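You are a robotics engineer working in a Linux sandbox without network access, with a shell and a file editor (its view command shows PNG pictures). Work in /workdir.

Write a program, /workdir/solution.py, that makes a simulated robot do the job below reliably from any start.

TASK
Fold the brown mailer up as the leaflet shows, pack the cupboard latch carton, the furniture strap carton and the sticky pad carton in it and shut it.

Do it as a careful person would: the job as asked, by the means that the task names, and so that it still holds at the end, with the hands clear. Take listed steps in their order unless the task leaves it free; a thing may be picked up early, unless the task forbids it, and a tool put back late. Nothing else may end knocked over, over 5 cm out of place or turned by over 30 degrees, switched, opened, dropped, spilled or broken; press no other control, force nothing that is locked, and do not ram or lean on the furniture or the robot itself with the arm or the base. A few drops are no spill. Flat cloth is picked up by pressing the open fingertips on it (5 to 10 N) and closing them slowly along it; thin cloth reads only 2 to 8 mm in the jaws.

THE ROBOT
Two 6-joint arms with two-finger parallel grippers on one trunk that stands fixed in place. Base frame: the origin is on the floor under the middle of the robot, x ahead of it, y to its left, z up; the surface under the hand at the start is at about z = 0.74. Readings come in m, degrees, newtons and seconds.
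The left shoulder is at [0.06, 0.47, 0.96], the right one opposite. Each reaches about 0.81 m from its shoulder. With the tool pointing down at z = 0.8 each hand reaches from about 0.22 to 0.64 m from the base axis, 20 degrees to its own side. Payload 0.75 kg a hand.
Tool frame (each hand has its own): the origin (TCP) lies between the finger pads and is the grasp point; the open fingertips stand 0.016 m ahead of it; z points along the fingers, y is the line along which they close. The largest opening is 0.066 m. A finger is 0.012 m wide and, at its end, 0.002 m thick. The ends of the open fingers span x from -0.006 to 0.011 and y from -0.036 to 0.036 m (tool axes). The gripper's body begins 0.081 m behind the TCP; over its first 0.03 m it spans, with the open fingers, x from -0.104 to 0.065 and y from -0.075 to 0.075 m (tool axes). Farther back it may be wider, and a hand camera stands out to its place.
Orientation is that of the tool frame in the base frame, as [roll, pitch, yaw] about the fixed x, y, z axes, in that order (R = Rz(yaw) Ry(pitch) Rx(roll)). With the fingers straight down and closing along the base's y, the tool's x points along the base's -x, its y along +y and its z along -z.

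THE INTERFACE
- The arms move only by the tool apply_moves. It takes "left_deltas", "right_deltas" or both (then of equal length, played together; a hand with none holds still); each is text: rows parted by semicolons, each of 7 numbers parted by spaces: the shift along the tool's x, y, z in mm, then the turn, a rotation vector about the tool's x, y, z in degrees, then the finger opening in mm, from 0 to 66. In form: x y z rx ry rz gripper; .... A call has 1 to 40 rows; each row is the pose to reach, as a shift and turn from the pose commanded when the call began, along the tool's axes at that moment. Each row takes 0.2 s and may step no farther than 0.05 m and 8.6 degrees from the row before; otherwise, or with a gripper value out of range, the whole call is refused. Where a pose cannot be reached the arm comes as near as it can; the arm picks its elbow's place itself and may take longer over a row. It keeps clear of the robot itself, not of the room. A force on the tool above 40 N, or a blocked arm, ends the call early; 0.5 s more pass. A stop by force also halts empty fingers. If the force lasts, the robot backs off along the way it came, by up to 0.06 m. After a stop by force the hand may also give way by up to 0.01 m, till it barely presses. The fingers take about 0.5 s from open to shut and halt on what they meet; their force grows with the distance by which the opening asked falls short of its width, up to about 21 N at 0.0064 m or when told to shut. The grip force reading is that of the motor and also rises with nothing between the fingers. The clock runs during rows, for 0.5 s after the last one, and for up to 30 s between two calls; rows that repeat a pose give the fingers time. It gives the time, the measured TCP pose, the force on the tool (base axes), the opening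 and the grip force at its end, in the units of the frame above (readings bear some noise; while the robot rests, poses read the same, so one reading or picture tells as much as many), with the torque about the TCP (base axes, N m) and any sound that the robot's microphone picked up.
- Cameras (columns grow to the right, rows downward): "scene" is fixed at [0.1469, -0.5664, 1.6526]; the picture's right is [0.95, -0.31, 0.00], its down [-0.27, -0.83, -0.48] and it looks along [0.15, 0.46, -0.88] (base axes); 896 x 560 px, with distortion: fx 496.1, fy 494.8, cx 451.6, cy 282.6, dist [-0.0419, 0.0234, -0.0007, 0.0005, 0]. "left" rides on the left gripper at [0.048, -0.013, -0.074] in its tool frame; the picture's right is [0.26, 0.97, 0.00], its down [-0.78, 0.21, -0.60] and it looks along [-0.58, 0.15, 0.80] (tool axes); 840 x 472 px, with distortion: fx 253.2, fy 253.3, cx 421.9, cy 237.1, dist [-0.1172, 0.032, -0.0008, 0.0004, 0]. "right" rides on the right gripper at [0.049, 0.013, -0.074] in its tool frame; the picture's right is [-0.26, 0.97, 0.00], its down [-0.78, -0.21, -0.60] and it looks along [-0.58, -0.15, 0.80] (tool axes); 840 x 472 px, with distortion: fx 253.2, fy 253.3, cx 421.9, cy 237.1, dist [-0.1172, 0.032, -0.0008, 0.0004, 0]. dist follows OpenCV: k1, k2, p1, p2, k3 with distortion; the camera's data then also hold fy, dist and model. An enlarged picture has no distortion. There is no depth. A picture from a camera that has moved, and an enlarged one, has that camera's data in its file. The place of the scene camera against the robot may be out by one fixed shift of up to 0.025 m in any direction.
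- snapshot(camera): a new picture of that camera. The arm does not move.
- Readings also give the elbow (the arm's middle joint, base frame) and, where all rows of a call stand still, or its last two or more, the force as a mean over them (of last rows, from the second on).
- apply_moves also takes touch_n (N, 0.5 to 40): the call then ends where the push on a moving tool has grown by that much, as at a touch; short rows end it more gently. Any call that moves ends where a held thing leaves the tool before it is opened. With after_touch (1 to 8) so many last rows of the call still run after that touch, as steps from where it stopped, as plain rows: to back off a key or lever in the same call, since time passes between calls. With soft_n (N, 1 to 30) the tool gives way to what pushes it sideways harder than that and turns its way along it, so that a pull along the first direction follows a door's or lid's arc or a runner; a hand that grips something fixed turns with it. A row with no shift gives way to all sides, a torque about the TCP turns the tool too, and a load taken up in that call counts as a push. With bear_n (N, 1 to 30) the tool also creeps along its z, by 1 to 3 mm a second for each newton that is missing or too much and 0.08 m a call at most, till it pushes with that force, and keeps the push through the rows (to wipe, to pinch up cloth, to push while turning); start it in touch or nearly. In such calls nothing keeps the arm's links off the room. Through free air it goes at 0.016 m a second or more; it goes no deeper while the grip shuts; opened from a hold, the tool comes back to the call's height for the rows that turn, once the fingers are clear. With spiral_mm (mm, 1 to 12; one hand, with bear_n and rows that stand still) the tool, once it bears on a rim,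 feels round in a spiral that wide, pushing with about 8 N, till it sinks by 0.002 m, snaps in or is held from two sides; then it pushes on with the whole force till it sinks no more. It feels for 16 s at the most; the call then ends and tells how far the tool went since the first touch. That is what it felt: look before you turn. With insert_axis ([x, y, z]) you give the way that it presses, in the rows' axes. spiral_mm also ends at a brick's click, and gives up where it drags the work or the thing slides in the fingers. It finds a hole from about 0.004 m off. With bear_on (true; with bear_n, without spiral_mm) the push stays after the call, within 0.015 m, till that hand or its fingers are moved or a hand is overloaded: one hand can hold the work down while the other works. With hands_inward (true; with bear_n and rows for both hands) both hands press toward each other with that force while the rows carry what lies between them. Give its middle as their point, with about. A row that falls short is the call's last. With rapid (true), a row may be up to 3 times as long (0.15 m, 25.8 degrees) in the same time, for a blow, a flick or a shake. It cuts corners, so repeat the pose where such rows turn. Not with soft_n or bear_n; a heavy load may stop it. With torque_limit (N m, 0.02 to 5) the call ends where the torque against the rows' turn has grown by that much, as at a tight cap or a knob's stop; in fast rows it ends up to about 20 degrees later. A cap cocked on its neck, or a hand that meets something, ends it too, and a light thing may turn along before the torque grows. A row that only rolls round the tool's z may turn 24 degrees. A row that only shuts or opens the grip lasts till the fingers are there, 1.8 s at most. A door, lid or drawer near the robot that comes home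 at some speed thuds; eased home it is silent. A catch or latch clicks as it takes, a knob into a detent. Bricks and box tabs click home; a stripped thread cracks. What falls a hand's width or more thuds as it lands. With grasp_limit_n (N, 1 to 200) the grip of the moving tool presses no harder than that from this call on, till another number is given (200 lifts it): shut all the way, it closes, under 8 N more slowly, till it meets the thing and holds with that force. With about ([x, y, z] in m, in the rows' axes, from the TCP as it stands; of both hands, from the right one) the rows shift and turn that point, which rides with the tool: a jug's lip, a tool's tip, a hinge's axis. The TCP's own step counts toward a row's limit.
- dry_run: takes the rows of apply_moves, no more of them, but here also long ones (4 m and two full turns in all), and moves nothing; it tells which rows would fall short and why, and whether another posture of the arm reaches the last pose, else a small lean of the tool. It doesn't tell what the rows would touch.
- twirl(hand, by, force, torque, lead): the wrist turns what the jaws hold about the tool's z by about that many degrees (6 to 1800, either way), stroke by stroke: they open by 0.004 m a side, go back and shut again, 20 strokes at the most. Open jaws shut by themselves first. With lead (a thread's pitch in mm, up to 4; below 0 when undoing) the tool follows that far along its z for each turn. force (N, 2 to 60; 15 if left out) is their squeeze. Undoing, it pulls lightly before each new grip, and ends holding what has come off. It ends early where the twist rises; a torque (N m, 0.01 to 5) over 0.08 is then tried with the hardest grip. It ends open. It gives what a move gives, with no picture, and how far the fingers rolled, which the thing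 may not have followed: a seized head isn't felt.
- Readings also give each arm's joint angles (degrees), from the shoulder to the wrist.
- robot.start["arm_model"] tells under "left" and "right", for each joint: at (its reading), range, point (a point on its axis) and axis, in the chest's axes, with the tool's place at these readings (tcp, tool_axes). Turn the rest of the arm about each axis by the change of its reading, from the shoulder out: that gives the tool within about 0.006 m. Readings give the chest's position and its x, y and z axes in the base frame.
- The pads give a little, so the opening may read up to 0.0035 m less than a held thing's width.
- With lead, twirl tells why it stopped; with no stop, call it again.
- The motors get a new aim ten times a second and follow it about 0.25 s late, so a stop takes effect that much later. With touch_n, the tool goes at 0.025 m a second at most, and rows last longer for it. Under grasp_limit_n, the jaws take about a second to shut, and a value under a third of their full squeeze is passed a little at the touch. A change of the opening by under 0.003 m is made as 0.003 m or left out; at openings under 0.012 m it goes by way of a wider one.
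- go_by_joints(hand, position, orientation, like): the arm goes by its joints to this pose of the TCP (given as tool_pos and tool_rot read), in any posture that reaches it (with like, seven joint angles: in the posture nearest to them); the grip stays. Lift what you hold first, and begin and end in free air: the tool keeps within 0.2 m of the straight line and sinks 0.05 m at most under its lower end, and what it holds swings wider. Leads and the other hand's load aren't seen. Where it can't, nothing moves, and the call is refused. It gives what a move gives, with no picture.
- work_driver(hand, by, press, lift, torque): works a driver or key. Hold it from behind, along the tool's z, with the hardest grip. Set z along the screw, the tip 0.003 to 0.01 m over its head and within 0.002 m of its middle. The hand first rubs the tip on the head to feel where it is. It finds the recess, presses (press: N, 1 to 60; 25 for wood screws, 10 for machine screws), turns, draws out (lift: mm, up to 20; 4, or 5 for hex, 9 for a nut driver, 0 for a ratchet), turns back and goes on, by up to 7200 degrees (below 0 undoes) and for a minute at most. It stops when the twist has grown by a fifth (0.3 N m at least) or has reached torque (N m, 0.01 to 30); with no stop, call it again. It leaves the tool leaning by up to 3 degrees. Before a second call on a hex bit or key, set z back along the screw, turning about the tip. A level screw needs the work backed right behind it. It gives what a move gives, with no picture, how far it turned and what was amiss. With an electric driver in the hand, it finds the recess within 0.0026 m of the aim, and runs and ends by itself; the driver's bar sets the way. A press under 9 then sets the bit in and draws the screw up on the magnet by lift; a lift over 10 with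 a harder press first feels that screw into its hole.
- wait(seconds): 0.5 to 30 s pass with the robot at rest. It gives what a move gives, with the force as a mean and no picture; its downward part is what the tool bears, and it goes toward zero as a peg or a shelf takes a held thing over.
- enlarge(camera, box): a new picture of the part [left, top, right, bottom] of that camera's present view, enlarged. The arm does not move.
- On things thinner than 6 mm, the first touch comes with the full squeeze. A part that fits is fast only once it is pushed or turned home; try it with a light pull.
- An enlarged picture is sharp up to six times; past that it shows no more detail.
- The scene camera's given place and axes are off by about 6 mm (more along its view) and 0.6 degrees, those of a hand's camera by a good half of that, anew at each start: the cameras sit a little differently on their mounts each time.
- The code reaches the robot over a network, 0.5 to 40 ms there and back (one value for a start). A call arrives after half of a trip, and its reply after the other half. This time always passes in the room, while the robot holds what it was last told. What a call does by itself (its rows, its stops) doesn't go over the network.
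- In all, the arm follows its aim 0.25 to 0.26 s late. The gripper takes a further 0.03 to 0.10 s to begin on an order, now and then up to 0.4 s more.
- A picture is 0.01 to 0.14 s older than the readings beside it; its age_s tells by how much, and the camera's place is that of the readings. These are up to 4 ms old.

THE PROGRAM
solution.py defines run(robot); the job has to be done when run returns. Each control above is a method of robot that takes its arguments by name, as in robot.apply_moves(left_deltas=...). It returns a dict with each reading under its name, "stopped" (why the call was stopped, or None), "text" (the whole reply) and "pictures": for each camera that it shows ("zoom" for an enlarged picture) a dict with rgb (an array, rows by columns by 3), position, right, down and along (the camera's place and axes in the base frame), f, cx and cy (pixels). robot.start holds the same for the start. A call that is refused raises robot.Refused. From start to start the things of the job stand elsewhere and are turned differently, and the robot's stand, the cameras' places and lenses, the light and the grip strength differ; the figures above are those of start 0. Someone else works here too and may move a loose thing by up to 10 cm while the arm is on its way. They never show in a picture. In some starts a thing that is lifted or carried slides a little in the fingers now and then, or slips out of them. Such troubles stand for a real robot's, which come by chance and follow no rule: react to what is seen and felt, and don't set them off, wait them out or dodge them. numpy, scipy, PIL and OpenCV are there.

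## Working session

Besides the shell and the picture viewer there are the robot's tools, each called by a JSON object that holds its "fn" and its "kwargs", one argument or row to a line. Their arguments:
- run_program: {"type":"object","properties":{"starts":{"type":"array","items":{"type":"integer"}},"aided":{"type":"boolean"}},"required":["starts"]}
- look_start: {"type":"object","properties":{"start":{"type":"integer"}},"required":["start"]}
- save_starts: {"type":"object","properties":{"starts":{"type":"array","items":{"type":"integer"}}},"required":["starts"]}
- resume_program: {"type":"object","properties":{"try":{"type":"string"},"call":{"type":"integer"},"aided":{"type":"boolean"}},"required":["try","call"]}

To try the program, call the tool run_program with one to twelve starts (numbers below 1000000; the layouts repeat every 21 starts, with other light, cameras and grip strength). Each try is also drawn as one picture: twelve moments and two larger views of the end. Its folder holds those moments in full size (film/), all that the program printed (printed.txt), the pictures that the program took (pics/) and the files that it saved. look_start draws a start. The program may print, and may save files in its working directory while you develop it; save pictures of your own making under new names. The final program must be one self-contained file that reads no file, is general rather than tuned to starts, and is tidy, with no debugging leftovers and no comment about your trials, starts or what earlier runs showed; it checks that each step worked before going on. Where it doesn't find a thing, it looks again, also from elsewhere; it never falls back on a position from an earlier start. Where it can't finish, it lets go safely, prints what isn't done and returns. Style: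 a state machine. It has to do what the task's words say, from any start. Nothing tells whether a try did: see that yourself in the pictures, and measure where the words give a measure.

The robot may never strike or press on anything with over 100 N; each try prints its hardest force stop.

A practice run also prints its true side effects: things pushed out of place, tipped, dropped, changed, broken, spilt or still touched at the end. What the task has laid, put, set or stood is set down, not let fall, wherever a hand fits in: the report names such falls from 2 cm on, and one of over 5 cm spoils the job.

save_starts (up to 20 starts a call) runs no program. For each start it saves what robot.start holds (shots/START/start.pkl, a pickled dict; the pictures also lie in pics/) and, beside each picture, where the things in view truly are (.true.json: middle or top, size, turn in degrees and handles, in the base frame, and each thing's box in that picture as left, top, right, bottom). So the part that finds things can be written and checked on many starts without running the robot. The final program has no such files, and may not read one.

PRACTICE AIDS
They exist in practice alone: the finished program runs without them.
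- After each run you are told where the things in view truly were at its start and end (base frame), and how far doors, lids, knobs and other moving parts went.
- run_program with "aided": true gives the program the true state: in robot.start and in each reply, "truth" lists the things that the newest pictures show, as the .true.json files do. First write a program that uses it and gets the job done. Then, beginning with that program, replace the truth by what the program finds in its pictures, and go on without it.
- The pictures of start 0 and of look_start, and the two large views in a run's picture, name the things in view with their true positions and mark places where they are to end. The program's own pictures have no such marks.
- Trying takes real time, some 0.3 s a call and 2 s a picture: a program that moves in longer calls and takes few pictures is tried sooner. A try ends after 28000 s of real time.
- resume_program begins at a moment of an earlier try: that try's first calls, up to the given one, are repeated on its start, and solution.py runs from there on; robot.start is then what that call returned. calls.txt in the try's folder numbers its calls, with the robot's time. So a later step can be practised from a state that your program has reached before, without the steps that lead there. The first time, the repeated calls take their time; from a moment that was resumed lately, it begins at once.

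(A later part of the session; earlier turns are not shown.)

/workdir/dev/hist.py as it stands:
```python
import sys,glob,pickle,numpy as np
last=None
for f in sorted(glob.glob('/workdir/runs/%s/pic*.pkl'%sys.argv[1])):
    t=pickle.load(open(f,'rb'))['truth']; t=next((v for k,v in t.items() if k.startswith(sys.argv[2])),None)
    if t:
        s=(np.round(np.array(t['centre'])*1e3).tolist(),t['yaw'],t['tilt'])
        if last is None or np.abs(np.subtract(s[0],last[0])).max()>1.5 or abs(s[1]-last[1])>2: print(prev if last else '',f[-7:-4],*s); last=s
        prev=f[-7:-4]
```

{"fn": "run_program", "kwargs": {
  "starts": [37,43,46,49,56,59],
  "aided": true
}}

```text
start 37: the program ran to its end; ended at 938 s after 554 calls; force stops 0; side effects: none; picture: runs/069_start37/film.png
truly, at the start (base frame, m): brown mailer middle [0.314, -0.088, 0.741], turned -116.0 degrees; cupboard latch carton middle [0.433, 0.357, 0.748], turned 84.0 degrees; brown mailer inside top [0.318, -0.09, 0.743], turned -116.0 degrees; furniture strap carton middle [0.442, -0.423, 0.748], turned -180.0 degrees; sticky pad carton middle [0.514, -0.292, 0.75], turned -17.0 degrees; brown mailer left outer wall middle [0.37, 0.027, 0.741], turned to -0.0 degrees (shut 90.0, open 0.0); brown mailer left wall top middle [0.386, 0.061, 0.741], turned to 0.0 degrees (shut 90.0, open 0.0); brown mailer left front ear middle [0.283, 0.054, 0.741], turned to -0.0 degrees (shut 90.0, open 0.0); brown mailer left inner wall middle [0.402, 0.095, 0.741], turned to 0.0 degrees (shut 90.0, open 0.0); brown mailer left back ear middle [0.445, -0.024, 0.741], turned to 0.0 degrees (shut 90.0, open 0.0); brown mailer right lid wing middle [0.43, -0.264, 0.741], turned to 0.0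 degrees (shut 90.0, open 0.0); brown mailer front wall middle [0.232, -0.049, 0.741], turned to 0.0 degrees (shut 90.0, open 0.0); brown mailer right back ear middle [0.345, -0.231, 0.741], turned to 0.0 degrees (shut 90.0, open 0.0); brown mailer back wall middle [0.396, -0.128, 0.741], turned to -0.0 degrees (shut 90.0, open 0.0); brown mailer right inner wall middle [0.226, -0.271, 0.741], turned to 0.0 degrees (shut 90.0, open 0.0); brown mailer left lid wing middle [0.523, -0.07, 0.741], turned to 0.0 degrees (shut 90.0, open 0.0)
truly, at the end (base frame, m): brown mailer middle [0.344, -0.008, 0.741], turned -91.0 degrees; cupboard latch carton middle [0.343, -0.004, 0.751], turned -90.0 degrees; brown mailer inside top [0.348, -0.008, 0.743], turned -91.0 degrees; furniture strap carton middle [0.347, -0.008, 0.768], turned -92.0 degrees; sticky pad carton middle [0.343, -0.006, 0.784], turned 88.0 degrees; brown mailer right wall top middle [0.342, -0.098, 0.81], turned to 93.0 degrees (shut 90.0, open 0.0); brown mailer left wall top middle [0.346, 0.082, 0.81], turned to 93.1 degrees (shut 90.0, open 0.0); brown mailer right outer wall middle [0.342, -0.101, 0.776], turned to 89.6 degrees (shut 90.0, open 0.0); brown mailer left outer wall middle [0.346, 0.086, 0.776], turned to 89.6 degrees (shut 90.0, open 0.0); brown mailer left front ear middle [0.314, 0.083, 0.775], turned to 89.5 degrees (shut 90.0, open 0.0); brown mailer right lid wing middle [0.344, -0.09, 0.783], turned to 89.4 degrees (shut 90.0, open 0.0); brown mailer left lid wing middle [0.347, 0.074, 0.783], turned to 89.8 degrees (shut 90.0, open 0.0); brown mailer right inner wall middle [0.343, -0.094, 0.776], turned to 86.4 degrees (shut 90.0, open 0.0); brown mailer left inner wall middle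 [0.346, 0.078, 0.776], turned to 86.3 degrees (shut 90.0, open 0.0); brown mailer left back ear middle [0.377, 0.082, 0.774], turned to 89.5 degrees (shut 90.0, open 0.0); brown mailer lid middle [0.344, -0.008, 0.808], turned to 91.3 degrees (shut 90.0, open 0.0)
truly, parts that move: brown mailer left outer wall turns from 90 (shut) to 0 (open) degrees: -0 at the start, -0 to 90.4 on the way, 89.6 at the end; brown mailer left wall top turns from 90 (shut) to 0 (open) degrees: 0 at the start, -0.1 to 100.6 on the way, 93.1 at the end; brown mailer left front ear turns from 90 (shut) to 0 (open) degrees: -0 at the start, -52.5 to 172 on the way, 89.5 at the end; brown mailer left inner wall turns from 90 (shut) to 0 (open) degrees: 0 at the start, 0 to 111 on the way, 86.3 at the end; brown mailer left back ear turns from 90 (shut) to 0 (open) degrees: 0 at the start, -62 to 172 on the way, 89.5 at the end; brown mailer right lid wing turns from 90 (shut) to 0 (open) degrees: 0 at the start, 0 to 172 on the way, 89.4 at the end; brown mailer front wall turns from 90 (shut) to 0 (open) degrees: 0 at the start, 0 to 146.2 on the way, 89.3 at the end; brown mailer right back ear turns from 90 (shut) to 0 (open) degrees: 0 at the start, -13.8 to 172 on the way, 89.5 at the end
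clear the table: a move ended early: stopped in row 9 (right hand): the held thing left the tool; the commanded pose is now the measured one
letting go: the right hand does not hold the sticky pad carton
the mailer is folded, packed and shut

start 43: the program ran to its end; ended at 880 s after 526 calls; force stops 0; side effects: none; picture: runs/069_start43/film.png
truly, at the start (base frame, m): brown mailer middle [0.265, -0.019, 0.741], turned -102.0 degrees; cupboard latch carton middle [0.427, 0.373, 0.748], turned 87.0 degrees; brown mailer inside top [0.268, -0.02, 0.743], turned -102.0 degrees; furniture strap carton middle [0.389, -0.391, 0.748], turned 80.0 degrees; sticky pad carton middle [0.368, -0.262, 0.748], turned -32.0 degrees; brown mailer left outer wall middle [0.29, 0.106, 0.741], turned to -0.0 degrees (shut 90.0, open 0.0); brown mailer left back ear middle [0.375, 0.076, 0.741], turned to 0.0 degrees (shut 90.0, open 0.0); brown mailer left wall top middle [0.298, 0.143, 0.741], turned to 0.0 degrees (shut 90.0, open 0.0); brown mailer left front ear middle [0.2, 0.112, 0.741], turned to -0.0 degrees (shut 90.0, open 0.0); brown mailer back wall middle [0.354, -0.037, 0.741], turned to -0.0 degrees (shut 90.0, open 0.0); brown mailer front wall middle [0.176, -0.001, 0.741], turned to 0.0 degrees (shut 90.0, open 0.0); brown mailer left inner wall middle [0.305, 0.18, 0.741], turned to 0.0 degrees (shut 90.0, open 0.0); brown mailer right lid wing middle [0.419, -0.161, 0.741], turned to 0.0 degrees (shut 90.0, open 0.0); brown mailer left lid wing middle [0.463, 0.05, 0.741], turned to 0.0 degrees (shut 90.0, open 0.0); brown mailer lid middle [0.441, -0.055, 0.741], turned to -0.0 degrees (shut 90.0, open 0.0); brown mailer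 right back ear middle [0.329, -0.15, 0.741], turned to 0.0 degrees (shut 90.0, open 0.0)
truly, at the end (base frame, m): brown mailer right wall top middle [0.342, -0.095, 0.81], turned to 93.1 degrees (shut 90.0, open 0.0); brown mailer left wall top middle [0.348, 0.085, 0.81], turned to 93.6 degrees (shut 90.0, open 0.0); brown mailer right outer wall middle [0.342, -0.099, 0.776], turned to 89.6 degrees (shut 90.0, open 0.0); brown mailer left outer wall middle [0.348, 0.088, 0.776], turned to 89.6 degrees (shut 90.0, open 0.0); brown mailer right lid wing middle [0.344, -0.086, 0.783], turned to 91.3 degrees (shut 90.0, open 0.0); brown mailer right inner wall middle [0.343, -0.091, 0.776], turned to 86.3 degrees (shut 90.0, open 0.0); brown mailer left lid wing middle [0.349, 0.077, 0.783], turned to 89.8 degrees (shut 90.0, open 0.0); brown mailer left inner wall middle [0.348, 0.081, 0.776], turned to 85.8 degrees (shut 90.0, open 0.0); brown mailer lid middle [0.345, -0.005, 0.808], turned to 91.3 degrees (shut 90.0, open 0.0); brown mailer tuck flap middle [0.291, -0.003, 0.775], turned to 88.4 degrees (shut 90.0, open 0.0); brown mailer front wall middle [0.288, -0.003, 0.776], turned to 89.3 degrees (shut 90.0, open 0.0); brown mailer back wall middle [0.401, -0.007, 0.776], turned to 91.1 degrees (shut 90.0, open 0.0); mailer leaflet middle [0.729, 0.082, 0.873], turned -89.0 degrees
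truly, parts that move: brown mailer left outer wall turns from 90 (shut) to 0 (open) degrees: -0 at the start, -0.1 to 90.4 on the way, 89.6 at the end; brown mailer left back ear turns from 90 (shut) to 0 (open) degrees: 0 at the start, -62.4 to 172 on the way, 89.5 at the end; brown mailer left wall top turns from 90 (shut) to 0 (open) degrees: 0 at the start, -0.1 to 98.7 on the way, 93.6 at the end; brown mailer left front ear turns from 90 (shut) to 0 (open) degrees: -0 at the start, -52.3 to 172 on the way, 89.5 at the end; brown mailer back wall turns from 90 (shut) to 0 (open) degrees: -0 at the start, -0 to 144.2 on the way, 91.1 at the end; brown mailer front wall turns from 90 (shut) to 0 (open) degrees: 0 at the start, 0 to 146.1 on the way, 89.3 at the end; brown mailer left inner wall turns from 90 (shut) to 0 (open) degrees: 0 at the start, 0 to 108.6 on the way, 85.8 at the end; brown mailer right lid wing turns from 90 (shut) to 0 (open) degrees: 0 at the start, 0 to 172 on the way, 91.3 at the end
the mailer is folded, packed and shut

start 46: the program ran to its end; ended at 911 s after 533 calls; force stops 0; side effects: none; picture: runs/069_start46/film.png
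truly, at the start (base frame, m): brown mailer middle [0.273, -0.113, 0.741], turned -100.0 degrees; cupboard latch carton middle [0.238, 0.341, 0.748], turned 33.0 degrees; brown mailer inside top [0.277, -0.113, 0.743], turned -100.0 degrees; furniture strap carton middle [0.366, -0.356, 0.748], turned -156.0 degrees; sticky pad carton middle [0.539, -0.359, 0.748], turned -162.0 degrees; brown mailer left outer wall middle [0.296, 0.013, 0.741], turned to -0.0 degrees (shut 90.0, open 0.0); brown mailer left wall top middle [0.303, 0.051, 0.741], turned to 0.0 degrees (shut 90.0, open 0.0); brown mailer left inner wall middle [0.309, 0.087, 0.741], turned to 0.0 degrees (shut 90.0, open 0.0); brown mailer left front ear middle [0.205, 0.017, 0.741], turned to -0.0 degrees (shut 90.0, open 0.0); brown mailer left back ear middle [0.382, -0.015, 0.741], turned to 0.0 degrees (shut 90.0, open 0.0); brown mailer right back ear middle [0.341, -0.242, 0.741], turned to 0.0 degrees (shut 90.0, open 0.0); brown mailer front wall middle [0.184, -0.096, 0.741], turned to 0.0 degrees (shut 90.0, open 0.0); brown mailer right lid wing middle [0.432, -0.25, 0.741], turned to 0.0 degrees (shut 90.0, open 0.0); brown mailer right inner wall middle [0.237, -0.312, 0.741], turned to 0.0 degrees (shut 90.0, open 0.0); brown mailer back wall middle [0.363, -0.129, 0.741], turned to -0.0 degrees (shut 90.0, open 0.0); brown mailer right wall top middle [0.244, -0.276, 0.741], turned to 0.0 degrees (shut 90.0, open 0.0)
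truly, at the end (base frame, m): brown mailer middle [0.341, 0.001, 0.741], turned -89.0 degrees; cupboard latch carton middle [0.341, 0.005, 0.751], turned -88.0 degrees; brown mailer inside top [0.345, 0.001, 0.743], turned -89.0 degrees; furniture strap carton middle [0.342, 0.001, 0.768], turned -90.0 degrees; brown mailer left wall top middle [0.34, 0.091, 0.81], turned to 93.6 degrees (shut 90.0, open 0.0); brown mailer right wall top middle [0.342, -0.089, 0.81], turned to 92.4 degrees (shut 90.0, open 0.0); brown mailer left outer wall middle [0.34, 0.094, 0.776], turned to 89.6 degrees (shut 90.0, open 0.0); brown mailer right outer wall middle [0.342, -0.093, 0.776], turned to 89.6 degrees (shut 90.0, open 0.0); brown mailer left lid wing middle [0.342, 0.083, 0.783], turned to 89.8 degrees (shut 90.0, open 0.0); brown mailer right lid wing middle [0.344, -0.081, 0.783], turned to 89.7 degrees (shut 90.0, open 0.0); brown mailer left front ear middle [0.308, 0.091, 0.775], turned to 89.5 degrees (shut 90.0, open 0.0); brown mailer left inner wall middle [0.34, 0.087, 0.776], turned to 85.8 degrees (shut 90.0, open 0.0); brown mailer right inner wall middle [0.342, -0.085, 0.776], turned to 87.0 degrees (shut 90.0, open 0.0); brown mailer left back ear middle [0.371, 0.091, 0.774], turned to 89.5 degrees (shut 90.0, open 0.0); brown mailer right back ear middle [0.373, -0.089, 0.774], turned to 89.5 degrees (shut 90.0, open 0.0); brown mailer lid middle [0.341, 0.001, 0.808], turned to 91.3 degrees (shut 90.0, open 0.0)
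truly, parts that move: brown mailer left outer wall turns from 90 (shut) to 0 (open) degrees: -0 at the start, -0 to 90.5 on the way, 89.6 at the end; brown mailer left wall top turns from 90 (shut) to 0 (open) degrees: 0 at the start, -0.7 to 100.4 on the way, 93.6 at the end; brown mailer left inner wall turns from 90 (shut) to 0 (open) degrees: 0 at the start, -0.3 to 99.7 on the way, 85.8 at the end; brown mailer left front ear turns from 90 (shut) to 0 (open) degrees: -0 at the start, -51.9 to 172 on the way, 89.5 at the end; brown mailer left back ear turns from 90 (shut) to 0 (open) degrees: 0 at the start, -61.2 to 172 on the way, 89.5 at the end; brown mailer right back ear turns from 90 (shut) to 0 (open) degrees: 0 at the start, -11.6 to 172 on the way, 89.5 at the end; brown mailer front wall turns from 90 (shut) to 0 (open) degrees: 0 at the start, 0 to 146.4 on the way, 89.3 at the end; brown mailer right lid wing turns from 90 (shut) to 0 (open) degrees: 0 at the start, 0 to 172 on the way, 89.7 at the end
clear the table: a move ended early: stopped in row 3 (left hand): the held thing left the tool; the commanded pose is now the measured one
letting go: the left hand does not hold the cupboard latch carton
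the mailer is folded, packed and shut

start 49: the program ran to its end; ended at 916 s after 539 calls; force stops 0; side effects: none; picture: runs/069_start49/film.png
truly, at the start (base frame, m): brown mailer middle [0.285, -0.137, 0.741], turned -75.0 degrees; cupboard latch carton middle [0.275, 0.312, 0.748], turned -140.0 degrees; brown mailer inside top [0.289, -0.136, 0.743], turned -75.0 degrees; furniture strap carton middle [0.266, -0.467, 0.748], turned -56.0 degrees; sticky pad carton middle [0.487, -0.342, 0.748], turned 108.0 degrees; brown mailer left outer wall middle [0.253, -0.013, 0.741], turned to -0.0 degrees (shut 90.0, open 0.0); brown mailer left wall top middle [0.244, 0.023, 0.741], turned to 0.0 degrees (shut 90.0, open 0.0); brown mailer left back ear middle [0.343, -0.003, 0.741], turned to 0.0 degrees (shut 90.0, open 0.0); brown mailer left inner wall middle [0.234, 0.059, 0.741], turned to 0.0 degrees (shut 90.0, open 0.0); brown mailer left front ear middle [0.169, -0.048, 0.741], turned to -0.0 degrees (shut 90.0, open 0.0); brown mailer back wall middle [0.373, -0.114, 0.741], turned to -0.0 degrees (shut 90.0, open 0.0); brown mailer left lid wing middle [0.433, 0.012, 0.741], turned to 0.0 degrees (shut 90.0, open 0.0); brown mailer front wall middle [0.197, -0.16, 0.741], turned to 0.0 degrees (shut 90.0, open 0.0); brown mailer right inner wall middle [0.336, -0.334, 0.741], turned to 0.0 degrees (shut 90.0, open 0.0); brown mailer right wall top middle [0.327, -0.298, 0.741], turned to 0.0 degrees (shut 90.0, open 0.0); brown mailer lid middle [0.46, -0.092, 0.741], turned to -0.0 degrees (shut 90.0, open 0.0)
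truly, at the end (base frame, m): brown mailer right wall top middle [0.345, -0.095, 0.81], turned to 93.1 degrees (shut 90.0, open 0.0); brown mailer left wall top middle [0.342, 0.086, 0.81], turned to 93.3 degrees (shut 90.0, open 0.0); brown mailer right outer wall middle [0.345, -0.098, 0.776], turned to 89.6 degrees (shut 90.0, open 0.0); brown mailer left outer wall middle [0.342, 0.089, 0.776], turned to 89.6 degrees (shut 90.0, open 0.0); brown mailer right lid wing middle [0.346, -0.086, 0.783], turned to 90.2 degrees (shut 90.0, open 0.0); brown mailer right inner wall middle [0.345, -0.091, 0.776], turned to 86.3 degrees (shut 90.0, open 0.0); brown mailer left lid wing middle [0.343, 0.077, 0.783], turned to 90.2 degrees (shut 90.0, open 0.0); brown mailer left inner wall middle [0.342, 0.082, 0.776], turned to 86.1 degrees (shut 90.0, open 0.0); brown mailer lid middle [0.344, -0.005, 0.808], turned to 91.2 degrees (shut 90.0, open 0.0); brown mailer front wall middle [0.286, -0.006, 0.776], turned to 89.3 degrees (shut 90.0, open 0.0); brown mailer back wall middle [0.399, -0.004, 0.776], turned to 91.1 degrees (shut 90.0, open 0.0); mailer leaflet middle [0.713, -0.172, 0.873], turned -93.0 degrees
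truly, parts that move: brown mailer left outer wall turns from 90 (shut) to 0 (open) degrees: -0 at the start, -0 to 90.4 on the way, 89.6 at the end; brown mailer left wall top turns from 90 (shut) to 0 (open) degrees: 0 at the start, -0.2 to 99.9 on the way, 93.3 at the end; brown mailer left back ear turns from 90 (shut) to 0 (open) degrees: 0 at the start, -62.9 to 172 on the way, 89.5 at the end; brown mailer left inner wall turns from 90 (shut) to 0 (open) degrees: 0 at the start, 0 to 103.9 on the way, 86.1 at the end; brown mailer left front ear turns from 90 (shut) to 0 (open) degrees: -0 at the start, -52.2 to 172 on the way, 89.5 at the end; brown mailer back wall turns from 90 (shut) to 0 (open) degrees: -0 at the start, -0 to 143.6 on the way, 91.1 at the end; brown mailer left lid wing turns from 90 (shut) to 0 (open) degrees: 0 at the start, -5.8 to 172 on the way, 90.2 at the end; brown mailer front wall turns from 90 (shut) to 0 (open) degrees: 0 at the start, 0 to 146.8 on the way, 89.3 at the end
the mailer is folded, packed and shut

start 56: the program ran to its end; ended at 893 s after 529 calls; force stops 0; side effects: none; picture: runs/069_start56/film.png
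truly, at the start (base frame, m): brown mailer middle [0.337, 0.007, 0.741], turned -63.0 degrees; cupboard latch carton middle [0.265, 0.344, 0.748], turned 178.0 degrees; brown mailer inside top [0.34, 0.009, 0.743], turned -63.0 degrees; furniture strap carton middle [0.361, -0.457, 0.748], turned 150.0 degrees; sticky pad carton middle [0.371, -0.316, 0.748], turned 158.0 degrees; brown mailer left back ear middle [0.364, 0.151, 0.741], turned to 0.0 degrees (shut 90.0, open 0.0); brown mailer left outer wall middle [0.279, 0.122, 0.741], turned to -0.0 degrees (shut 90.0, open 0.0); brown mailer back wall middle [0.418, 0.049, 0.741], turned to -0.0 degrees (shut 90.0, open 0.0); brown mailer left wall top middle [0.262, 0.155, 0.741], turned to 0.0 degrees (shut 90.0, open 0.0); brown mailer left front ear middle [0.205, 0.07, 0.741], turned to -0.0 degrees (shut 90.0, open 0.0); brown mailer left inner wall middle [0.245, 0.189, 0.741], turned to 0.0 degrees (shut 90.0, open 0.0); brown mailer front wall middle [0.256, -0.034, 0.741], turned to 0.0 degrees (shut 90.0, open 0.0); brown mailer left lid wing middle [0.449, 0.185, 0.741], turned to 0.0 degrees (shut 90.0, open 0.0); brown mailer right front ear middle [0.309, -0.136, 0.741], turned to -0.0 degrees (shut 90.0, open 0.0); brown mailer lid middle [0.498, 0.089, 0.741], turned to -0.0 degrees (shut 90.0, open 0.0); brown mailer right inner wall middle [0.428, -0.174, 0.741], turned to 0.0 degrees (shut 90.0, open 0.0)
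truly, at the end (base frame, m): brown mailer right wall top middle [0.34, -0.088, 0.81], turned to 92.1 degrees (shut 90.0, open 0.0); brown mailer left wall top middle [0.334, 0.092, 0.81], turned to 93.5 degrees (shut 90.0, open 0.0); brown mailer right outer wall middle [0.34, -0.091, 0.776], turned to 89.6 degrees (shut 90.0, open 0.0); brown mailer left outer wall middle [0.334, 0.096, 0.776], turned to 89.6 degrees (shut 90.0, open 0.0); brown mailer right lid wing middle [0.342, -0.08, 0.783], turned to 89.7 degrees (shut 90.0, open 0.0); brown mailer left lid wing middle [0.336, 0.084, 0.783], turned to 89.5 degrees (shut 90.0, open 0.0); brown mailer right inner wall middle [0.34, -0.084, 0.776], turned to 87.3 degrees (shut 90.0, open 0.0); brown mailer left inner wall middle [0.334, 0.088, 0.776], turned to 85.9 degrees (shut 90.0, open 0.0); brown mailer lid middle [0.337, 0.002, 0.808], turned to 91.3 degrees (shut 90.0, open 0.0); brown mailer front wall middle [0.28, 0.0, 0.776], turned to 89.3 degrees (shut 90.0, open 0.0); brown mailer back wall middle [0.393, 0.004, 0.776], turned to 91.1 degrees (shut 90.0, open 0.0)
truly, parts that move: brown mailer left back ear turns from 90 (shut) to 0 (open) degrees: 0 at the start, -62.9 to 172 on the way, 89.5 at the end; brown mailer left outer wall turns from 90 (shut) to 0 (open) degrees: -0 at the start, -0 to 90.4 on the way, 89.6 at the end; brown mailer back wall turns from 90 (shut) to 0 (open) degrees: -0 at the start, -0 to 143.1 on the way, 91.1 at the end; brown mailer left wall top turns from 90 (shut) to 0 (open) degrees: 0 at the start, -0.2 to 99.8 on the way, 93.5 at the end; brown mailer left front ear turns from 90 (shut) to 0 (open) degrees: -0 at the start, -52 to 172 on the way, 89.5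 at the end; brown mailer left inner wall turns from 90 (shut) to 0 (open) degrees: 0 at the start, 0 to 102.5 on the way, 85.9 at the end; brown mailer front wall turns from 90 (shut) to 0 (open) degrees: 0 at the start, 0 to 146.4 on the way, 89.3 at the end; brown mailer left lid wing turns from 90 (shut) to 0 (open) degrees: 0 at the start, -5.5 to 172 on the way, 89.5 at the end
the mailer is folded, packed and shut

start 59: the program ran to its end; ended at 270 s after 194 calls; force stops 0; side effects: none; picture: runs/069_start59/film.png
truly, at the start (base frame, m): brown mailer middle [0.357, -0.015, 0.741], turned -59.0 degrees; cupboard latch carton middle [0.311, 0.303, 0.748], turned -33.0 degrees; brown mailer inside top [0.36, -0.013, 0.743], turned -59.0 degrees; furniture strap carton middle [0.304, -0.263, 0.748], turned 101.0 degrees; sticky pad carton middle [0.534, -0.287, 0.748], turned -120.0 degrees; brown mailer left back ear middle [0.375, 0.13, 0.741], turned to 0.0 degrees (shut 90.0, open 0.0); brown mailer left outer wall middle [0.291, 0.095, 0.741], turned to -0.0 degrees (shut 90.0, open 0.0); brown mailer right inner wall middle [0.46, -0.19, 0.741], turned to 0.0 degrees (shut 90.0, open 0.0); brown mailer left wall top middle [0.272, 0.128, 0.741], turned to 0.0 degrees (shut 90.0, open 0.0); brown mailer right wall top middle [0.441, -0.158, 0.741], turned to 0.0 degrees (shut 90.0, open 0.0); brown mailer left inner wall middle [0.253, 0.16, 0.741], turned to 0.0 degrees (shut 90.0, open 0.0); brown mailer right front ear middle [0.338, -0.16, 0.741], turned to -0.0 degrees (shut 90.0, open 0.0); brown mailer right outer wall middle [0.422, -0.125, 0.741], turned to -0.0 degrees (shut 90.0, open 0.0); brown mailer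 back wall middle [0.435, 0.032, 0.741], turned to -0.0 degrees (shut 90.0, open 0.0); brown mailer left lid wing middle [0.457, 0.17, 0.741], turned to 0.0 degrees (shut 90.0, open 0.0); brown mailer left front ear middle [0.221, 0.038, 0.741], turned to -0.0 degrees (shut 90.0, open 0.0)
truly, at the end (base frame, m): brown mailer middle [0.305, -0.006, 0.742], turned -87.0 degrees; cupboard latch carton middle [0.319, 0.359, 0.748], turned 0.0 degrees; brown mailer inside top [0.309, -0.006, 0.743], turned -87.0 degrees; furniture strap carton middle [0.304, -0.357, 0.748], turned -180.0 degrees; sticky pad carton middle [0.51, -0.36, 0.748], turned 180.0 degrees; brown mailer left inner wall middle [0.293, 0.196, 0.741], turned to 0.1 degrees (shut 90.0, open 0.0); brown mailer right inner wall middle [0.316, -0.209, 0.742], turned to 0.1 degrees (shut 90.0, open 0.0); brown mailer left wall top middle [0.295, 0.159, 0.742], turned to -0.1 degrees (shut 90.0, open 0.0); brown mailer right wall top middle [0.314, -0.172, 0.742], turned to -0.1 degrees (shut 90.0, open 0.0); brown mailer left outer wall middle [0.298, 0.121, 0.742], turned to 0.0 degrees (shut 90.0, open 0.0); brown mailer right outer wall middle [0.312, -0.134, 0.742], turned to 0.0 degrees (shut 90.0, open 0.0); brown mailer right front ear middle [0.221, -0.126, 0.742], turned to 0.0 degrees (shut 90.0, open 0.0); brown mailer left front ear middle [0.209, 0.104, 0.742], turned to 0.0 degrees (shut 90.0, open 0.0); brown mailer left back ear middle [0.388, 0.113, 0.742], turned to 0.0 degrees (shut 90.0, open 0.0); brown mailer right back ear middle [0.4, -0.116, 0.742], turned to 0.0 degrees (shut 90.0, open 0.0); brown mailer left lid wing middle [0.479, 0.111, 0.742], turned to 0.0 degrees (shut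 90.0, open 0.0)
truly, parts that move: brown mailer left back ear turns from 90 (shut) to 0 (open) degrees: 0 at the start, 0 to 0 on the way, 0 at the end; brown mailer left outer wall turns from 90 (shut) to 0 (open) degrees: -0 at the start, -0 to -0 on the way, 0 at the end; brown mailer right inner wall turns from 90 (shut) to 0 (open) degrees: 0 at the start, 0 to 0.1 on the way, 0.1 at the end; brown mailer left wall top turns from 90 (shut) to 0 (open) degrees: 0 at the start, -0.2 to 0 on the way, -0.1 at the end; brown mailer right wall top turns from 90 (shut) to 0 (open) degrees: 0 at the start, -0.1 to 0 on the way, -0.1 at the end; brown mailer left inner wall turns from 90 (shut) to 0 (open) degrees: 0 at the start, 0 to 0.2 on the way, 0.1 at the end; brown mailer right front ear turns from 90 (shut) to 0 (open) degrees: -0 at the start, -0 to -0 on the way, 0 at the end; brown mailer right outer wall turns from 90 (shut) to 0 (open) degrees: -0 at the start, -0 to -0 on the way, 0 at the end
measure the arms: the views of the flat mailer do not agree
measure the arms: the views of the flat mailer do not agree
measure the arms: the views of the flat mailer do not agree
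not done: measure the arms; fold the back wall; fold the front wall; fold the left ears; fold the right ears; fold the right side; fold the left side; fold the tuck flap; fold the left wing; fold the right wing; pack the cupboard latch carton; pack the furniture strap carton; pack the sticky pad carton; shut the lid
```

```bash
cd /workdir/dev; cat vision0.py | sed -n 1,209p; grep -v "recover" /workdir/runs/069_start59/trace.txt | cut -c1-170 | sed 's/  */ /g' | tail -75 | head -50
```

```text
# ---------------------------------------------------------------- pictures

FINGER_PARTS = [[(-2.3, 0, 16), (7.5, 0, 16), (7.5, 1.7, 16), (-2.3, 1.7, 16), (-20, 4.5, -33), (15, 4, -25), (15, 20, -25), (-20, 24, -33)],
                [(x, y, z) for x, z in ((-20, -33), (16, -31), (24, -41), (24, -60), (-25, -60)) for y in (4, 29)],
                [(x, y, z) for x in (-25, 18) for y, z in ((5, -52), (24, -52), (32, -66), (5, -66))]]


class View:
    """A picture with the pose and the lens of its camera; `hand` is a hand camera's place on the gripper, with the fingers' opening."""

    def __init__(self, picture, pose=None, hand=None):
        self.rgb = np.asarray(picture["rgb"])
        axes = np.array([picture["right"], picture["down"], picture["along"]], float).T
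        self.pose = pose or Pose(np.array(picture["position"], float) * 1000, Rotation.from_matrix(axes).as_matrix())
        self.focal = vec(picture["f"], picture.get("fy", picture["f"]))
        self.centre = vec(picture["cx"], picture["cy"])
        self.lens = np.array(picture.get("dist") if picture.get("dist") is not None else np.zeros(5), float)
        self.smooth = cv2.GaussianBlur(self.rgb.astype(np.float32), (0, 0), 0.7)
        self.tan = self.smooth @ np.float32([0.6, 1.0, -1.1])
        self.hidden = np.zeros((300, 600), np.uint8)
        if hand:
            eye, width = hand
            self.hidden[222:] = 1
            for part in FINGER_PARTS:
                for mirror in (vec(1, 1, 1), vec(1, -1, 1)):
                    corners = self.bearing(eye.inverse()((np.array(part) + (0, width / 2, 0)) * mirror))
                    cv2.fillConvexPoly(self.hidden, cv2.convexHull(corners), 1)
            self.hidden = cv2.dilate(self.hidden, np.ones((5, 5), np.uint8))

    @staticmethod
    def bearing(local):
        return np.int32(np.clip(local[..., :2] / np.maximum(local[..., 2:], 1), -20, 20) * 100 + (300, 150))

    def shows(self, points):
        """Whether the points lie in the picture, clear of the camera's own gripper."""
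        local = self.pose.inverse()(points)
        cell = np.clip(self.bearing(local), 0, (599, 299))
        return (local[..., 2] > 25) & (self.hidden[cell[..., 1], cell[..., 0]] == 0) & self.inside(self.pixels(points), 5)

    def on_plane(self, pixels, height):
        """Where the pixels' rays meet a level plane."""
        K = np.array([[self.focal[0], 0, self.centre[0]], [0, self.focal[1], self.centre[1]], [0, 0, 1]])
        rays = np.c_[cv2.undistortPoints(pixels[:, None], K, self.lens)[:, 0], np.ones(len(pixels))] @ self.pose.R.T
        return self.pose.p + rays * (height - self.pose.p[2]) / np.minimum(rays[:, 2:], -0.05)

    def pixels(self, points, pose=None):
        pose = pose or self.pose
        local = (points - pose.p) @ pose.R
        depth = np.maximum(local[..., 2], 1.0)
        x, y = np.clip(local[..., 0] / depth, -3, 3), np.clip(local[..., 1] / depth, -3, 3)
        k1, k2, p1, p2, k3 = self.lens
        r2 = x * x + y * y
        radial = 1 + r2 * (k1 + r2 * (k2 + r2 * k3))
        return np.stack([x * radial + 2 * p1 * x * y + p2 * (r2 + 2 * x * x),
                         y * radial + p1 * (r2 + 2 * y * y) + 2 * p2 * x * y], -1) * self.focal + self.centre

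    def inside(self, pixels, margin=3):
        height, width = self.tan.shape
        return ((pixels > margin) & (pixels < vec(width, height) - 1 - margin)).all(-1)

    def normals(self, points, along, outward, pose=None):
        """Pixels of edge points, and the edges' unit normals in the picture, on the side of `outward`."""
        pixels = self.pixels(points, pose)
        t = self.pixels(points + 0.1 * along, pose) - pixels
        n = np.stack([-t[:, 1], t[:, 0]], 1) / (np.linalg.norm(t, axis=1, keepdims=True) + 1e-12)
        side = np.sum(n * (self.pixels(points + 0.1 * outward, pose) - pixels), 1)
        return pixels, n * np.where(side < 0, -1, 1)[:, None]


def sample(image, pixels):
    flat = pixels.reshape(-1, pixels.shape[-2], 2).astype(np.float32)
    values = cv2.remap(image, flat, None, cv2.INTER_LINEAR, borderMode=cv2.BORDER_REPLICATE)
    return values.reshape(pixels.shape[:-1] + image.shape[2:])


def seek_steps(image, pixels, normals, radius, bright):
    """Where along each normal the image steps down from above `bright`, and by how much."""
    s = np.arange(-radius - 2, radius + 2.01, 0.5)
    v = sample(image, pixels[:, None] + normals[:, None] * s[:, None])
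    drop, s = (v[:, 2:-6] - v[:, 6:-2]) * (v[:, :-8] > bright), s[4:-4]
    k = np.clip(np.argmax(drop * np.exp(-0.7 * (s / radius) ** 2), 1), 1, len(s) - 2)
    before, peak, after = (drop[np.arange(len(k)), k + i] for i in (-1, 0, 1))
    curve = np.minimum(before - 2 * peak + after, -1e-6)
    return s[k] + 0.5 * np.clip(0.5 * (before - after) / curve, -1, 1), peak


def robust_step(J, offsets, noise, prior, x):
    """One step of a robust linear fit, drawn toward x = 0 by the information `prior`."""
    step = np.zeros(len(x))
    for i in range(8):
        weights = (1 + ((offsets - J @ step) / noise) ** 2) ** (-1 if i < 3 else -2) / noise ** 2
        information = (J * weights[:, None]).T @ J
        step = np.linalg.solve(information + prior, (J * weights[:, None]).T @ offsets - prior @ x)
    return step, offsets - J @ step, information


def along_edges(corners, step, shortest=4.5):
    """Points along a polyline, with its direction at each."""
    points, directions = [], []
    for a, b in zip(corners[:-1], corners[1:]):
        length = np.linalg.norm(b - a)
        count = max(1, int(length / step)) if length >= shortest else 0
        points += [a + (b - a) * (i + 0.5) / count for i in range(count)]
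        directions += [(b - a) / length] * count
    return np.reshape(points, (-1, len(corners[0]))), np.reshape(directions, (-1, len(corners[0])))


def fit_camera(view, pose, points, along, outward, spread, radii):
    """Moves the camera till the edges given lie on steps from tan to dark; gives its pose, the edges met and their information."""
    bright, x, prior = np.percentile(view.tan, 97), np.zeros(6), np.diag(1 / np.asarray(spread, float) ** 2)
    for radius in radii:
        now = pose.nudged(x)
        pixels, normals = view.normals(points, along, outward, now)
        seen = np.flatnonzero(view.inside(pixels))
        if len(seen) < 20:
            return pose, 0, 1, np.zeros((6, 6))
        offsets, strength = seek_steps(view.tan, pixels[seen], normals[seen], radius, 0.7 * bright)
        seen, offsets = seen[strength > 0.12 * bright], offsets[strength > 0.12 * bright]
        J = np.stack([np.sum((view.pixels(points[seen], now.nudged(0.01 * e)) - pixels[seen]) * normals[seen], 1) / 0.01
                      for e in np.eye(6)], 1)
        step, rest, information = robust_step(J, offsets, max(0.5, radius / 5), prior, x)
        x += step
    return pose.nudged(x), int((np.abs(rest) < 1).sum()), max(len(rest), 1), information


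# ---------------------------------------------------------------- hand cameras against the fingers

def finger_edges(width):
    """Points on the open fingers' outline as the hand camera sees it, in the tool's frame."""
    lines = [((7.5, 0, 16), (-2.3, -0.1, 15.6), (0, 1, 0)),
             ((-2.3, -0.1, 15.6), (-13.0, 2.9, -13.6), (1, 0, 0)),
             ((7.6, 1.7, 15.9), (12.0, 11.8, -6.7), (-1, 0, 0))]
    parts = []
    for mirror in (vec(1, 1, 1), vec(1, -1, 1)):
        for a, b, inward in lines:
            points, along = along_edges((np.array([a, b]) + (0, width / 2, 0)) * mirror, 1.0)
            parts.append((points[1:-1], along[1:-1], np.tile(inward * mirror, (len(points) - 2, 1))))
    return [np.vstack(p) for p in zip(*parts)]


def fit_eye(arm, views):
    """The hand camera's true place on the gripper, from the open fingers as several views show them against the card."""
    view = copy.copy(views[0])
    view.tan = np.float32(np.percentile([v.tan / np.percentile(v.tan, 97) for v in views], 75, axis=0))
    points, along, inward = finger_edges(arm.width)
    coarse = cv2.GaussianBlur(view.tan, (0, 0), 3)

    def contrast(shift):
        pixels, normals = view.normals(points[::3], along[::3], inward[::3], arm.eye.shifted(shift))
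        v = sample(coarse, np.stack([pixels - 3 * normals, pixels + 3 * normals], 1))
        return np.mean(v[:, 0] - v[:, 1])

    shifts = [arm.eye.R @ (a, b, c) for a in range(-10, 11, 2) for b in range(-10, 11, 2) for c in range(-16, 17, 4)]
    start = arm.eye.shifted(max(shifts, key=contrast))
    eye, met, _, _ = fit_camera(view, start, points, along, inward, [5] * 3 + [0.15] * 3, (8, 5, 3, 2, 2))
    return eye if met > 0.6 * len(points) else None


# ---------------------------------------------------------------- the flat blank

CARD = 2.8
HALF_OUTLINE = np.array([
    (-115, 0), (-117.5, 7), (-125.4, 10.5), (-125.4, 90.7), (-123.1, 90.7), (-121.7, 116), (-107.9, 141.5), (-63, 141.5),
    (-59.6, 138), (-59.6, 93), (-57.9, 96), (-57.9, 163.5), (-53.6, 163.5), (-51, 234.8), (51, 234.8), (53.6, 163.5),
    (57.9, 163.5), (57.9, 96), (59.6, 93), (59.6, 138), (63, 141.5), (107.9, 141.5), (121.7, 116), (123.1, 90.7),
    (125.8, 90.7), (125.8, 82.5), (128.5, 82.5), (129, 90), (132.5, 100), (146, 119), (160, 131.5), (174, 141), (207.3, 141),
    (228, 82.5), (235.3, 82.5), (235.3, 77), (278, 77), (288, 74), (295, 67), (297.5, 57), (297.5, 0)])
OUTLINE = np.vstack([HALF_OUTLINE, (HALF_OUTLINE * (1, -1))[-2::-1]])
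SLOT = np.array([(17.8, 83.7), (41.3, 83.7), (41.3, 88.5), (17.8, 88.5), (17.8, 83.7)])
SLOTS = [(SLOT * (a, b))[::a * b] for a in (1, -1) for b in (1, -1)]


def blank_edges():
    points, along = (np.vstack(p) for p in zip(*(along_edges(line, 4.0) for line in [OUTLINE] + SLOTS)))
    keep = ~((np.abs(points[:, 1]) > 234) & (np.abs(np.abs(points[:, 0]) - 29.5) < 12.5))
    along = np.c_[along, np.zeros(len(along))][keep]
    return np.c_[points, np.full(len(points), CARD)][keep], along, np.cross(Z, along)


BLANK_EDGES = blank_edges()


def camera_over_blank(view, blank, spread=(10, 10, 10, 3.5, 3.5, 3.5), radii=(30, 30, 22, 16, 12, 8, 6, 4, 3, 3, 3)):
    """The camera's pose in the flat blank's frame, with the fit's information, or None."""
    pose, met, tried, information = fit_camera(view, blank.inverse() * view.pose, *BLANK_EDGES, spread, radii)
    return (pose, information) if met >= 120 and met > 0.8 * tried else None


def calibrate(arms, rounds):
    """Fits both arms' errors to rounds of sights; a round is the blank's rough place with its sights, and a sight is
    (arm, joints, camera pose over the blank, information). Gives the errors, the blank's last place and the last round's misfits."""
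    floor = np.diag(np.repeat([0.3, 0.07], 3) ** 2)
    sights = [(k, *sight) for k, (_, own) in enumerate(rounds) for sight in own]
    weights = [np.linalg.cholesky(np.linalg.inv(np.linalg.inv(s[4] + 1e-6 * np.eye(6)) + floor)).T for s in sights]

    def misfits(x):
        errors, blanks = dict(zip(arms, x[:36].reshape(2, 18))), [on_table(*b).inverse() for b in x[36:].reshape(-1, 3)]
        return np.array([w @ (blanks[k] * arm.pose_at(q, errors[arm]) * TIP.inverse() * arm.eye).minus(seen)
                         for (k, arm, q, seen, _), w in zip(sights, weights)])

    def costs(x):
        return np.r_[misfits(x).ravel(), x[:36] / np.tile(CALIBRATION_SPREAD, 2)]

    x = np.concatenate([arm.calibration for arm in arms] + [(*blank.p[:2], blank.yaw) for blank, _ in rounds])
    x = least_squares(costs, x, method="lm").x
    x = least_squares(costs, x, loss="soft_l1", f_scale=2.5, max_nfev=15).x
    return x[:36].reshape(2, 18), on_table(*x[-3:]), np.sqrt((misfits(x)[-len(rounds[-1][1]):] ** 2).mean(1))
 travel:10<stand_by:3 #86 r tip [ -28.8 -234.1 167.3] err [-0.4 -0.4 2.3] F [4 3 0] w66.1
 LOOK clear_table:10 p27 [306.1 -5.3] 3.1 818/833 818/833 | dB 1.1 0.7 0.1 z1 t0 (0s)
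== measure the arms ck02_88.pkl t126 real99
 LOOK measure_finely:1 p29 [306. -5.4] 3.2 817/834 817/834 | dB 1.0 0.6 0.2 z1 t0 (0s)
 measure_arms:8<measure_finely:2 #91 l tip [39.9 92.7 86.9] err [ 0.8 2.1 -3.1] F [-2 5 1] w66.1
 measure_arms:8<measure_finely:2 #93 l tip [74.2 38.3 57.2] err [-2.1 -0.2 -2.8] F [1 0 2] w66.1
 measure_arms:8<measure_finely:2 #95 l tip [ 2.9 122.2 51. ] err [ 2.1 -0.7 1. ] F [ 3 -4 -4] w66.1
 measure_arms:8<measure_finely:2 #97 l tip [138.3 75.5 56.7] err [-0. 0.5 -3.3] F [-6 4 1] w66.1
 measure_arms:8<measure_finely:2 #99 l tip [23.7 59.2 49.6] err [-3.7 -2.1 -0.4] F [ 3 -5 -3] w66.1
 measure_arms:8<measure_finely:2 #101 l tip [ 74.3 141.5 71.2] err [2.5 2.6 1.2] F [ 5 -2 -3] w66.1
 travel:10<stand_by:3 #103 l tip [ -2. 235.5 165. ] err [-0.2 0. 0. ] F [-3 3 -1] w66.1
 measure_arms:8<measure_finely:2 #104 r tip [ 25.2 -90.3 85.9] err [-3.8 -1.2 -4.1] F [-4 -3 0] w66.1
 measure_arms:8<measure_finely:2 #106 r tip [ 72.4 -42.5 58.7] err [ 0.7 -1.1 -1.3] F [0 0 2] w66.1
 measure_arms:8<measure_finely:2 #108 r tip [ -10. -114.3 50.2] err [2.6 2.5 0.2] F [ 3 3 -4] w66.1
 measure_arms:8<measure_finely:2 #110 r tip [128.2 -85.7 58.2] err [-1.2 -1. -1.8] F [-6 -4 0] w66.1
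 measure_arms:8<measure_finely:2 #112 r tip [ 19.1 -57.8 49.5] err [-1.6 0.7 -0.5] F [ 4 5 -3] w66.1
 measure_arms:8<measure_finely:2 #114 r tip [ 58.2 -141.6 71.1] err [ 2. -1. 1.1] F [ 4 2 -4] w66.1
 travel:10<stand_by:3 #116 r tip [ -29.7 -234.3 165.7] err [-1.6 -0.5 0.7] F [-4 -3 -2] w66.1
 CAL [308.9 -5.4 740. ] 3.5 [3. 3.8 3.5 2.5 1.5 2.1 3.9 1.1 2.1 3.1 3.5 1.7] 2s
 [-0.2 -0. -0. -0.7 0.2 -4.1 0.6 0.8 1.9 0. -0.1 0. 0.5 0.3 0.2 0.4 0.2 -0.1]
 [ 0.7 -0.1 -0.2 -1.7 -1.4 -1. 0.4 -0.3 1.7 0.1 -0.1 -0. -0.5 -0.3 -2.4 -0.5 0.1 0.1]
 eyes [ 42.2 -14.2 -69.1] [ 51. 12.8 -77.4]
!! the views of the flat mailer do not agree
 [f42] dB 1.0 0.6 0.2 z1 t0
 travel:10<stand_by:3 #120 l tip [ -1.6 235. 164.5] err [ 0.3 -0.5 -0.5] F [-2 1 1] w66.1
 travel:10<stand_by:3 #123 r tip [ -29.6 -233.4 166.9] err [-1.4 0.4 1.9] F [1 0 2] w66.1
== measure the arms ck02_124.pkl t174 real135
 LOOK measure_finely:1 p44 [305.9 -5.4] 3.2 816/839 816/839 | dB 0.9 0.6 0.2 z1 t0 (0s)
 measure_arms:8<measure_finely:2 #127 l tip [36.8 90.4 87.7] err [-2.4 -0.2 -2.3] F [-4 5 0] w66.1
 measure_arms:8<measure_finely:2 #129 l tip [76.2 41. 59.1] err [-0.2 2.5 -0.9] F [ 0 -1 2] w66.1
 measure_arms:8<measure_finely:2 #131 l tip [ 3.7 122.1 52. ] err [ 2.8 -0.7 2. ] F [ 2 -4 -4] w66.1
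 measure_arms:8<measure_finely:2 #133 l tip [138.5 74.7 56.9] err [ 0. -0.4 -3.1] F [-5 6 1] w66.1
 measure_arms:8<measure_finely:2 #135 l tip [24.8 60.8 49.1] err [-2.7 -0.4 -0.9] F [ 2 -5 -3] w66.1
 measure_arms:8<measure_finely:2 #137 l tip [ 75.1 140.8 69.8] err [ 3.2 1.8 -0.2] F [ 4 -2 -4] w66.1
 travel:10<stand_by:3 #139 l tip [ -3.1 235.5 165.5] err [-1.1 0.1 0.5] F [-2 3 -1] w66.1
 measure_arms:8<measure_finely:2 #140 r tip [ 27.3 -88.7 87.7] err [-1.9 0.4 -2.3] F [-3 -4 1] w66.1
 measure_arms:8<measure_finely:2 #142 r tip [ 71.5 -43.1 59.3] err [-0.3 -1.8 -0.7] F [1 0 1] w66.1
 measure_arms:8<measure_finely:2 #144 r tip [ -10.3 -114.8 53.1] err [2.1 2. 3.1] F [ 3 4 -3] w66.1
 measure_arms:8<measure_finely:2 #146 r tip [129.3 -86.6 56.5] err [-0.3 -2. -3.5] F [-5 -4 0] w66.1
 measure_arms:8<measure_finely:2 #148 r tip [ 19.2 -57.5 47.4] err [-1.6 1.1 -2.6] F [ 4 5 -3] w66.1
 measure_arms:8<measure_finely:2 #150 r tip [ 58.2 -139.6 71.5] err [1.8 1. 1.5] F [ 5 2 -4] w66.1
 travel:10<stand_by:3 #152 r tip [ -27.7 -235.1 165.7] err [ 0.3 -1.3 0.7] F [-4 -2 -1] w66.1
 CAL [308.7 -5.4 740. ] 3.5 [4. 2.2 1.5 1.8 2.7 3.1 4.6 3.3 3. 2. 3. 3.3] 2s
 [-0.2 -0.4 0.2 -0.8 0.2 -4.1 0.9 0.6 2.2 0.1 -0.2 0. 0.5 0.3 -1.8 0.5 0.4 -0.1]
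 [ 0.7 -0.4 -0. -1.6 -1.4 -1.1 0.5 -0.3 1.6 0.1 -0.1 -0. -0.5 -0.3 -4.1 -0.6 0.2 0.1]
 eyes [ 42.2 -14.2 -69.1] [ 50.9 12.9 -77.3]
!! the views of the flat mailer do not agree
 [f57] dB 0.9 0.6 0.2 z1 t0
 travel:10<stand_by:3 #155 l tip [ -0.7 235.6 166.8] err [1.3 0.2 1.8] F [-1 1 2] w66.1
 travel:10<stand_by:3 #158 r tip [ -28. -234.7 167.2] err [ 0. -0.9 2.2] F [-1 -1 1] w66.1
```

```bash
cd /workdir/dev && for s in 37 46; do grep -n -B7 -A6 "left the tool" /workdir/runs/069_start$s/trace.txt | head -18 | cut -c1-190 | sed 's/  */ /g'; echo; done; python3 hist.py 069_start37 sticky | head -20;  python3 hist.py 069_start46 cupboard | head -20
```

```text
38- set_down:5<park:12 #42 l tip [-93.8 451.3 87.3] err [-0.9 1.9 -0.2] F [ 1 0 -3] w63.1
39- approach:13<clear_table:8 #43 r tip [ 244.6 -102.5 53.9] err [ 0.1 -0.7 -2.6] F [1 0 2] w66.0
40- CARTON p16 spc [ 512.7 -289. 740. ] 163 h16 mis 1.0 | true [ 514. -292. 750.] -17 t5
41- pick:4<park:5 #45 r tip [269.3 -97.1 27.5] err [ 0.7 -0.4 -1. ] F [-4 -4 2] w66.0
42- pick:6<park:5 #48 r tip [268.9 -97.1 7.6] err [ 0.3 -0.4 1.1] F [ 1 -1 1] w66.0
43- pick:9<park:5 #49 r tip [267.9 -97.6 5.7] err [-0.7 -0.9 -0.8] F [-1 -1 4] w41.7
44- pick:12<park:5 #50 r tip [268.8 -96.9 31.2] err [ 0.2 -0.2 -0.3] F [ 0 -1 -4] w41.7
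45: TEXT stopped in row 9 (right hand): the held thing left the tool; the commanded pose is now the measured one
46- park:9<clear_table:8 #51 r tip [ 152.9 -226.1 35.5] err [0. 0. 0.] F [-1 -2 0] w21.9
47:!! a move ended early: stopped in row 9 (right hand): the held thing left the tool; the commanded pose is now the measured one
48- [f17] dB -1.0 3.0 0.2 z0 t0
49- release:6<recover:7 #54 l tip [-90.6 452.8 176.7] err [1.4 1.9 5.9] F [ 1 1 -2] w63.1
50- travel:10<stand_by:3 #55 l tip [-115.4 210.8 171. ] err [2.6 1.3 6. ] F [ 5 -1 -2] w66.0
51- release:6<recover:7 #57 r tip [ 155.2 -223.2 124.2] err [2.8 3.7 8.5] F [ 0 1 -4] w0.0
52- travel:10<stand_by:3 #58 r tip [ 88.6 -211.8 173.1] err [1.9 1.8 8.1] F [2 3 1] w66.0
53-== clear the table ck01_59.pkl t89 real60
--
265- LOOK raise_side:18<side:16 p88 [386.1 -9. ] -1.8 211/334 211/334 | dB -0.9 0.0 0.2 z0 t0 rwt=12(13) riw=5(5) (0s)

37- set_down:3<park:12 #40 r tip [ 134.6 -227. 5.3] err [-0.3 -0.6 -1.2] F [-1 0 1] w58.9
38- set_down:5<park:12 #41 r tip [ 136.3 -225.8 88.7] err [1.4 0.6 2.2] F [ 1 1 -4] w58.9
39- approach:13<clear_table:8 #42 l tip [-121. 431.2 58.8] err [-0. -1.8 1.3] F [1 0 1] w65.9
40- CARTON p16 clc [234.7 341.2 740. ] 33 h17 mis 0.7 | true [238. 341. 748.] 33 t0
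41- pick:4<park:5 #44 l tip [-101.2 450.3 28.9] err [ 1.1 -0.8 -0.6] F [-2 1 2] w65.9
42- pick:6<park:5 #49 l tip [-103.1 452.1 7.3] err [-0.8 1. -0.2] F [1 0 2] w65.9
43- pick:9<park:5 #50 l tip [-104.4 452.6 6. ] err [-2.1 1.4 -1.5] F [ 0 -1 4] w49.0
44: TEXT stopped in row 3 (left hand): the held thing left the tool; the commanded pose is now the measured one
45- pick:12<park:5 #51 l tip [-99.2 450.7 36.4] err [0. 0. 0.] F [-1 0 0] w22.1
46:!! a move ended early: stopped in row 3 (left hand): the held thing left the tool; the commanded pose is now the measured one
47- [f17] dB -1.7 1.4 0.0 z0 t0
48- release:6<recover:7 #54 l tip [-96.7 452.2 120. ] err [3.4 1. 3.6] F [ 0 -1 -3] w50.2
49- travel:10<stand_by:3 #55 l tip [-37.1 265.6 167.2] err [0.5 1.4 2.2] F [ 3 -3 -1] w65.3
50- release:6<recover:7 #57 r tip [ 138.6 -224.5 178.6] err [1.1 1.5 7.1] F [-1 0 -3] w58.9
51- travel:10<stand_by:3 #58 r tip [ 45.9 -196.6 172.6] err [2.2 2.2 7.6] F [3 2 0] w65.0
52-== clear the table ck01_59.pkl t85 real56
--
265- LOOK raise_side:18<side:16 p88 [392.2 -1.8] -3.1 241/337 241/337 | dB -1.8 -0.8 -0.1 z1 t0 lid=-2(-8) llw=0(-7) rwt=10(7) riw=10(13) (0s)

 001 [514.0, -292.0, 750.0] -17.0 5
016 018 [414.0, -334.0, 748.0] -6.0 0
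020 021 [350.0, -357.0, 748.0] 0.0 0
129 130 [341.0, -228.0, 852.0] 89.0 1
131 132 [343.0, -4.0, 784.0] 89.0 0
138 139 [343.0, -6.0, 784.0] 88.0 0
 001 [238.0, 341.0, 748.0] 33.0 0
016 018 [242.0, 343.0, 748.0] 33.0 0
020 021 [294.0, 361.0, 748.0] 0.0 0
121 122 [335.0, 227.0, 853.0] -89.0 0
123 124 [339.0, 4.0, 751.0] -89.0 0
127 128 [341.0, 5.0, 751.0] -88.0 0
```

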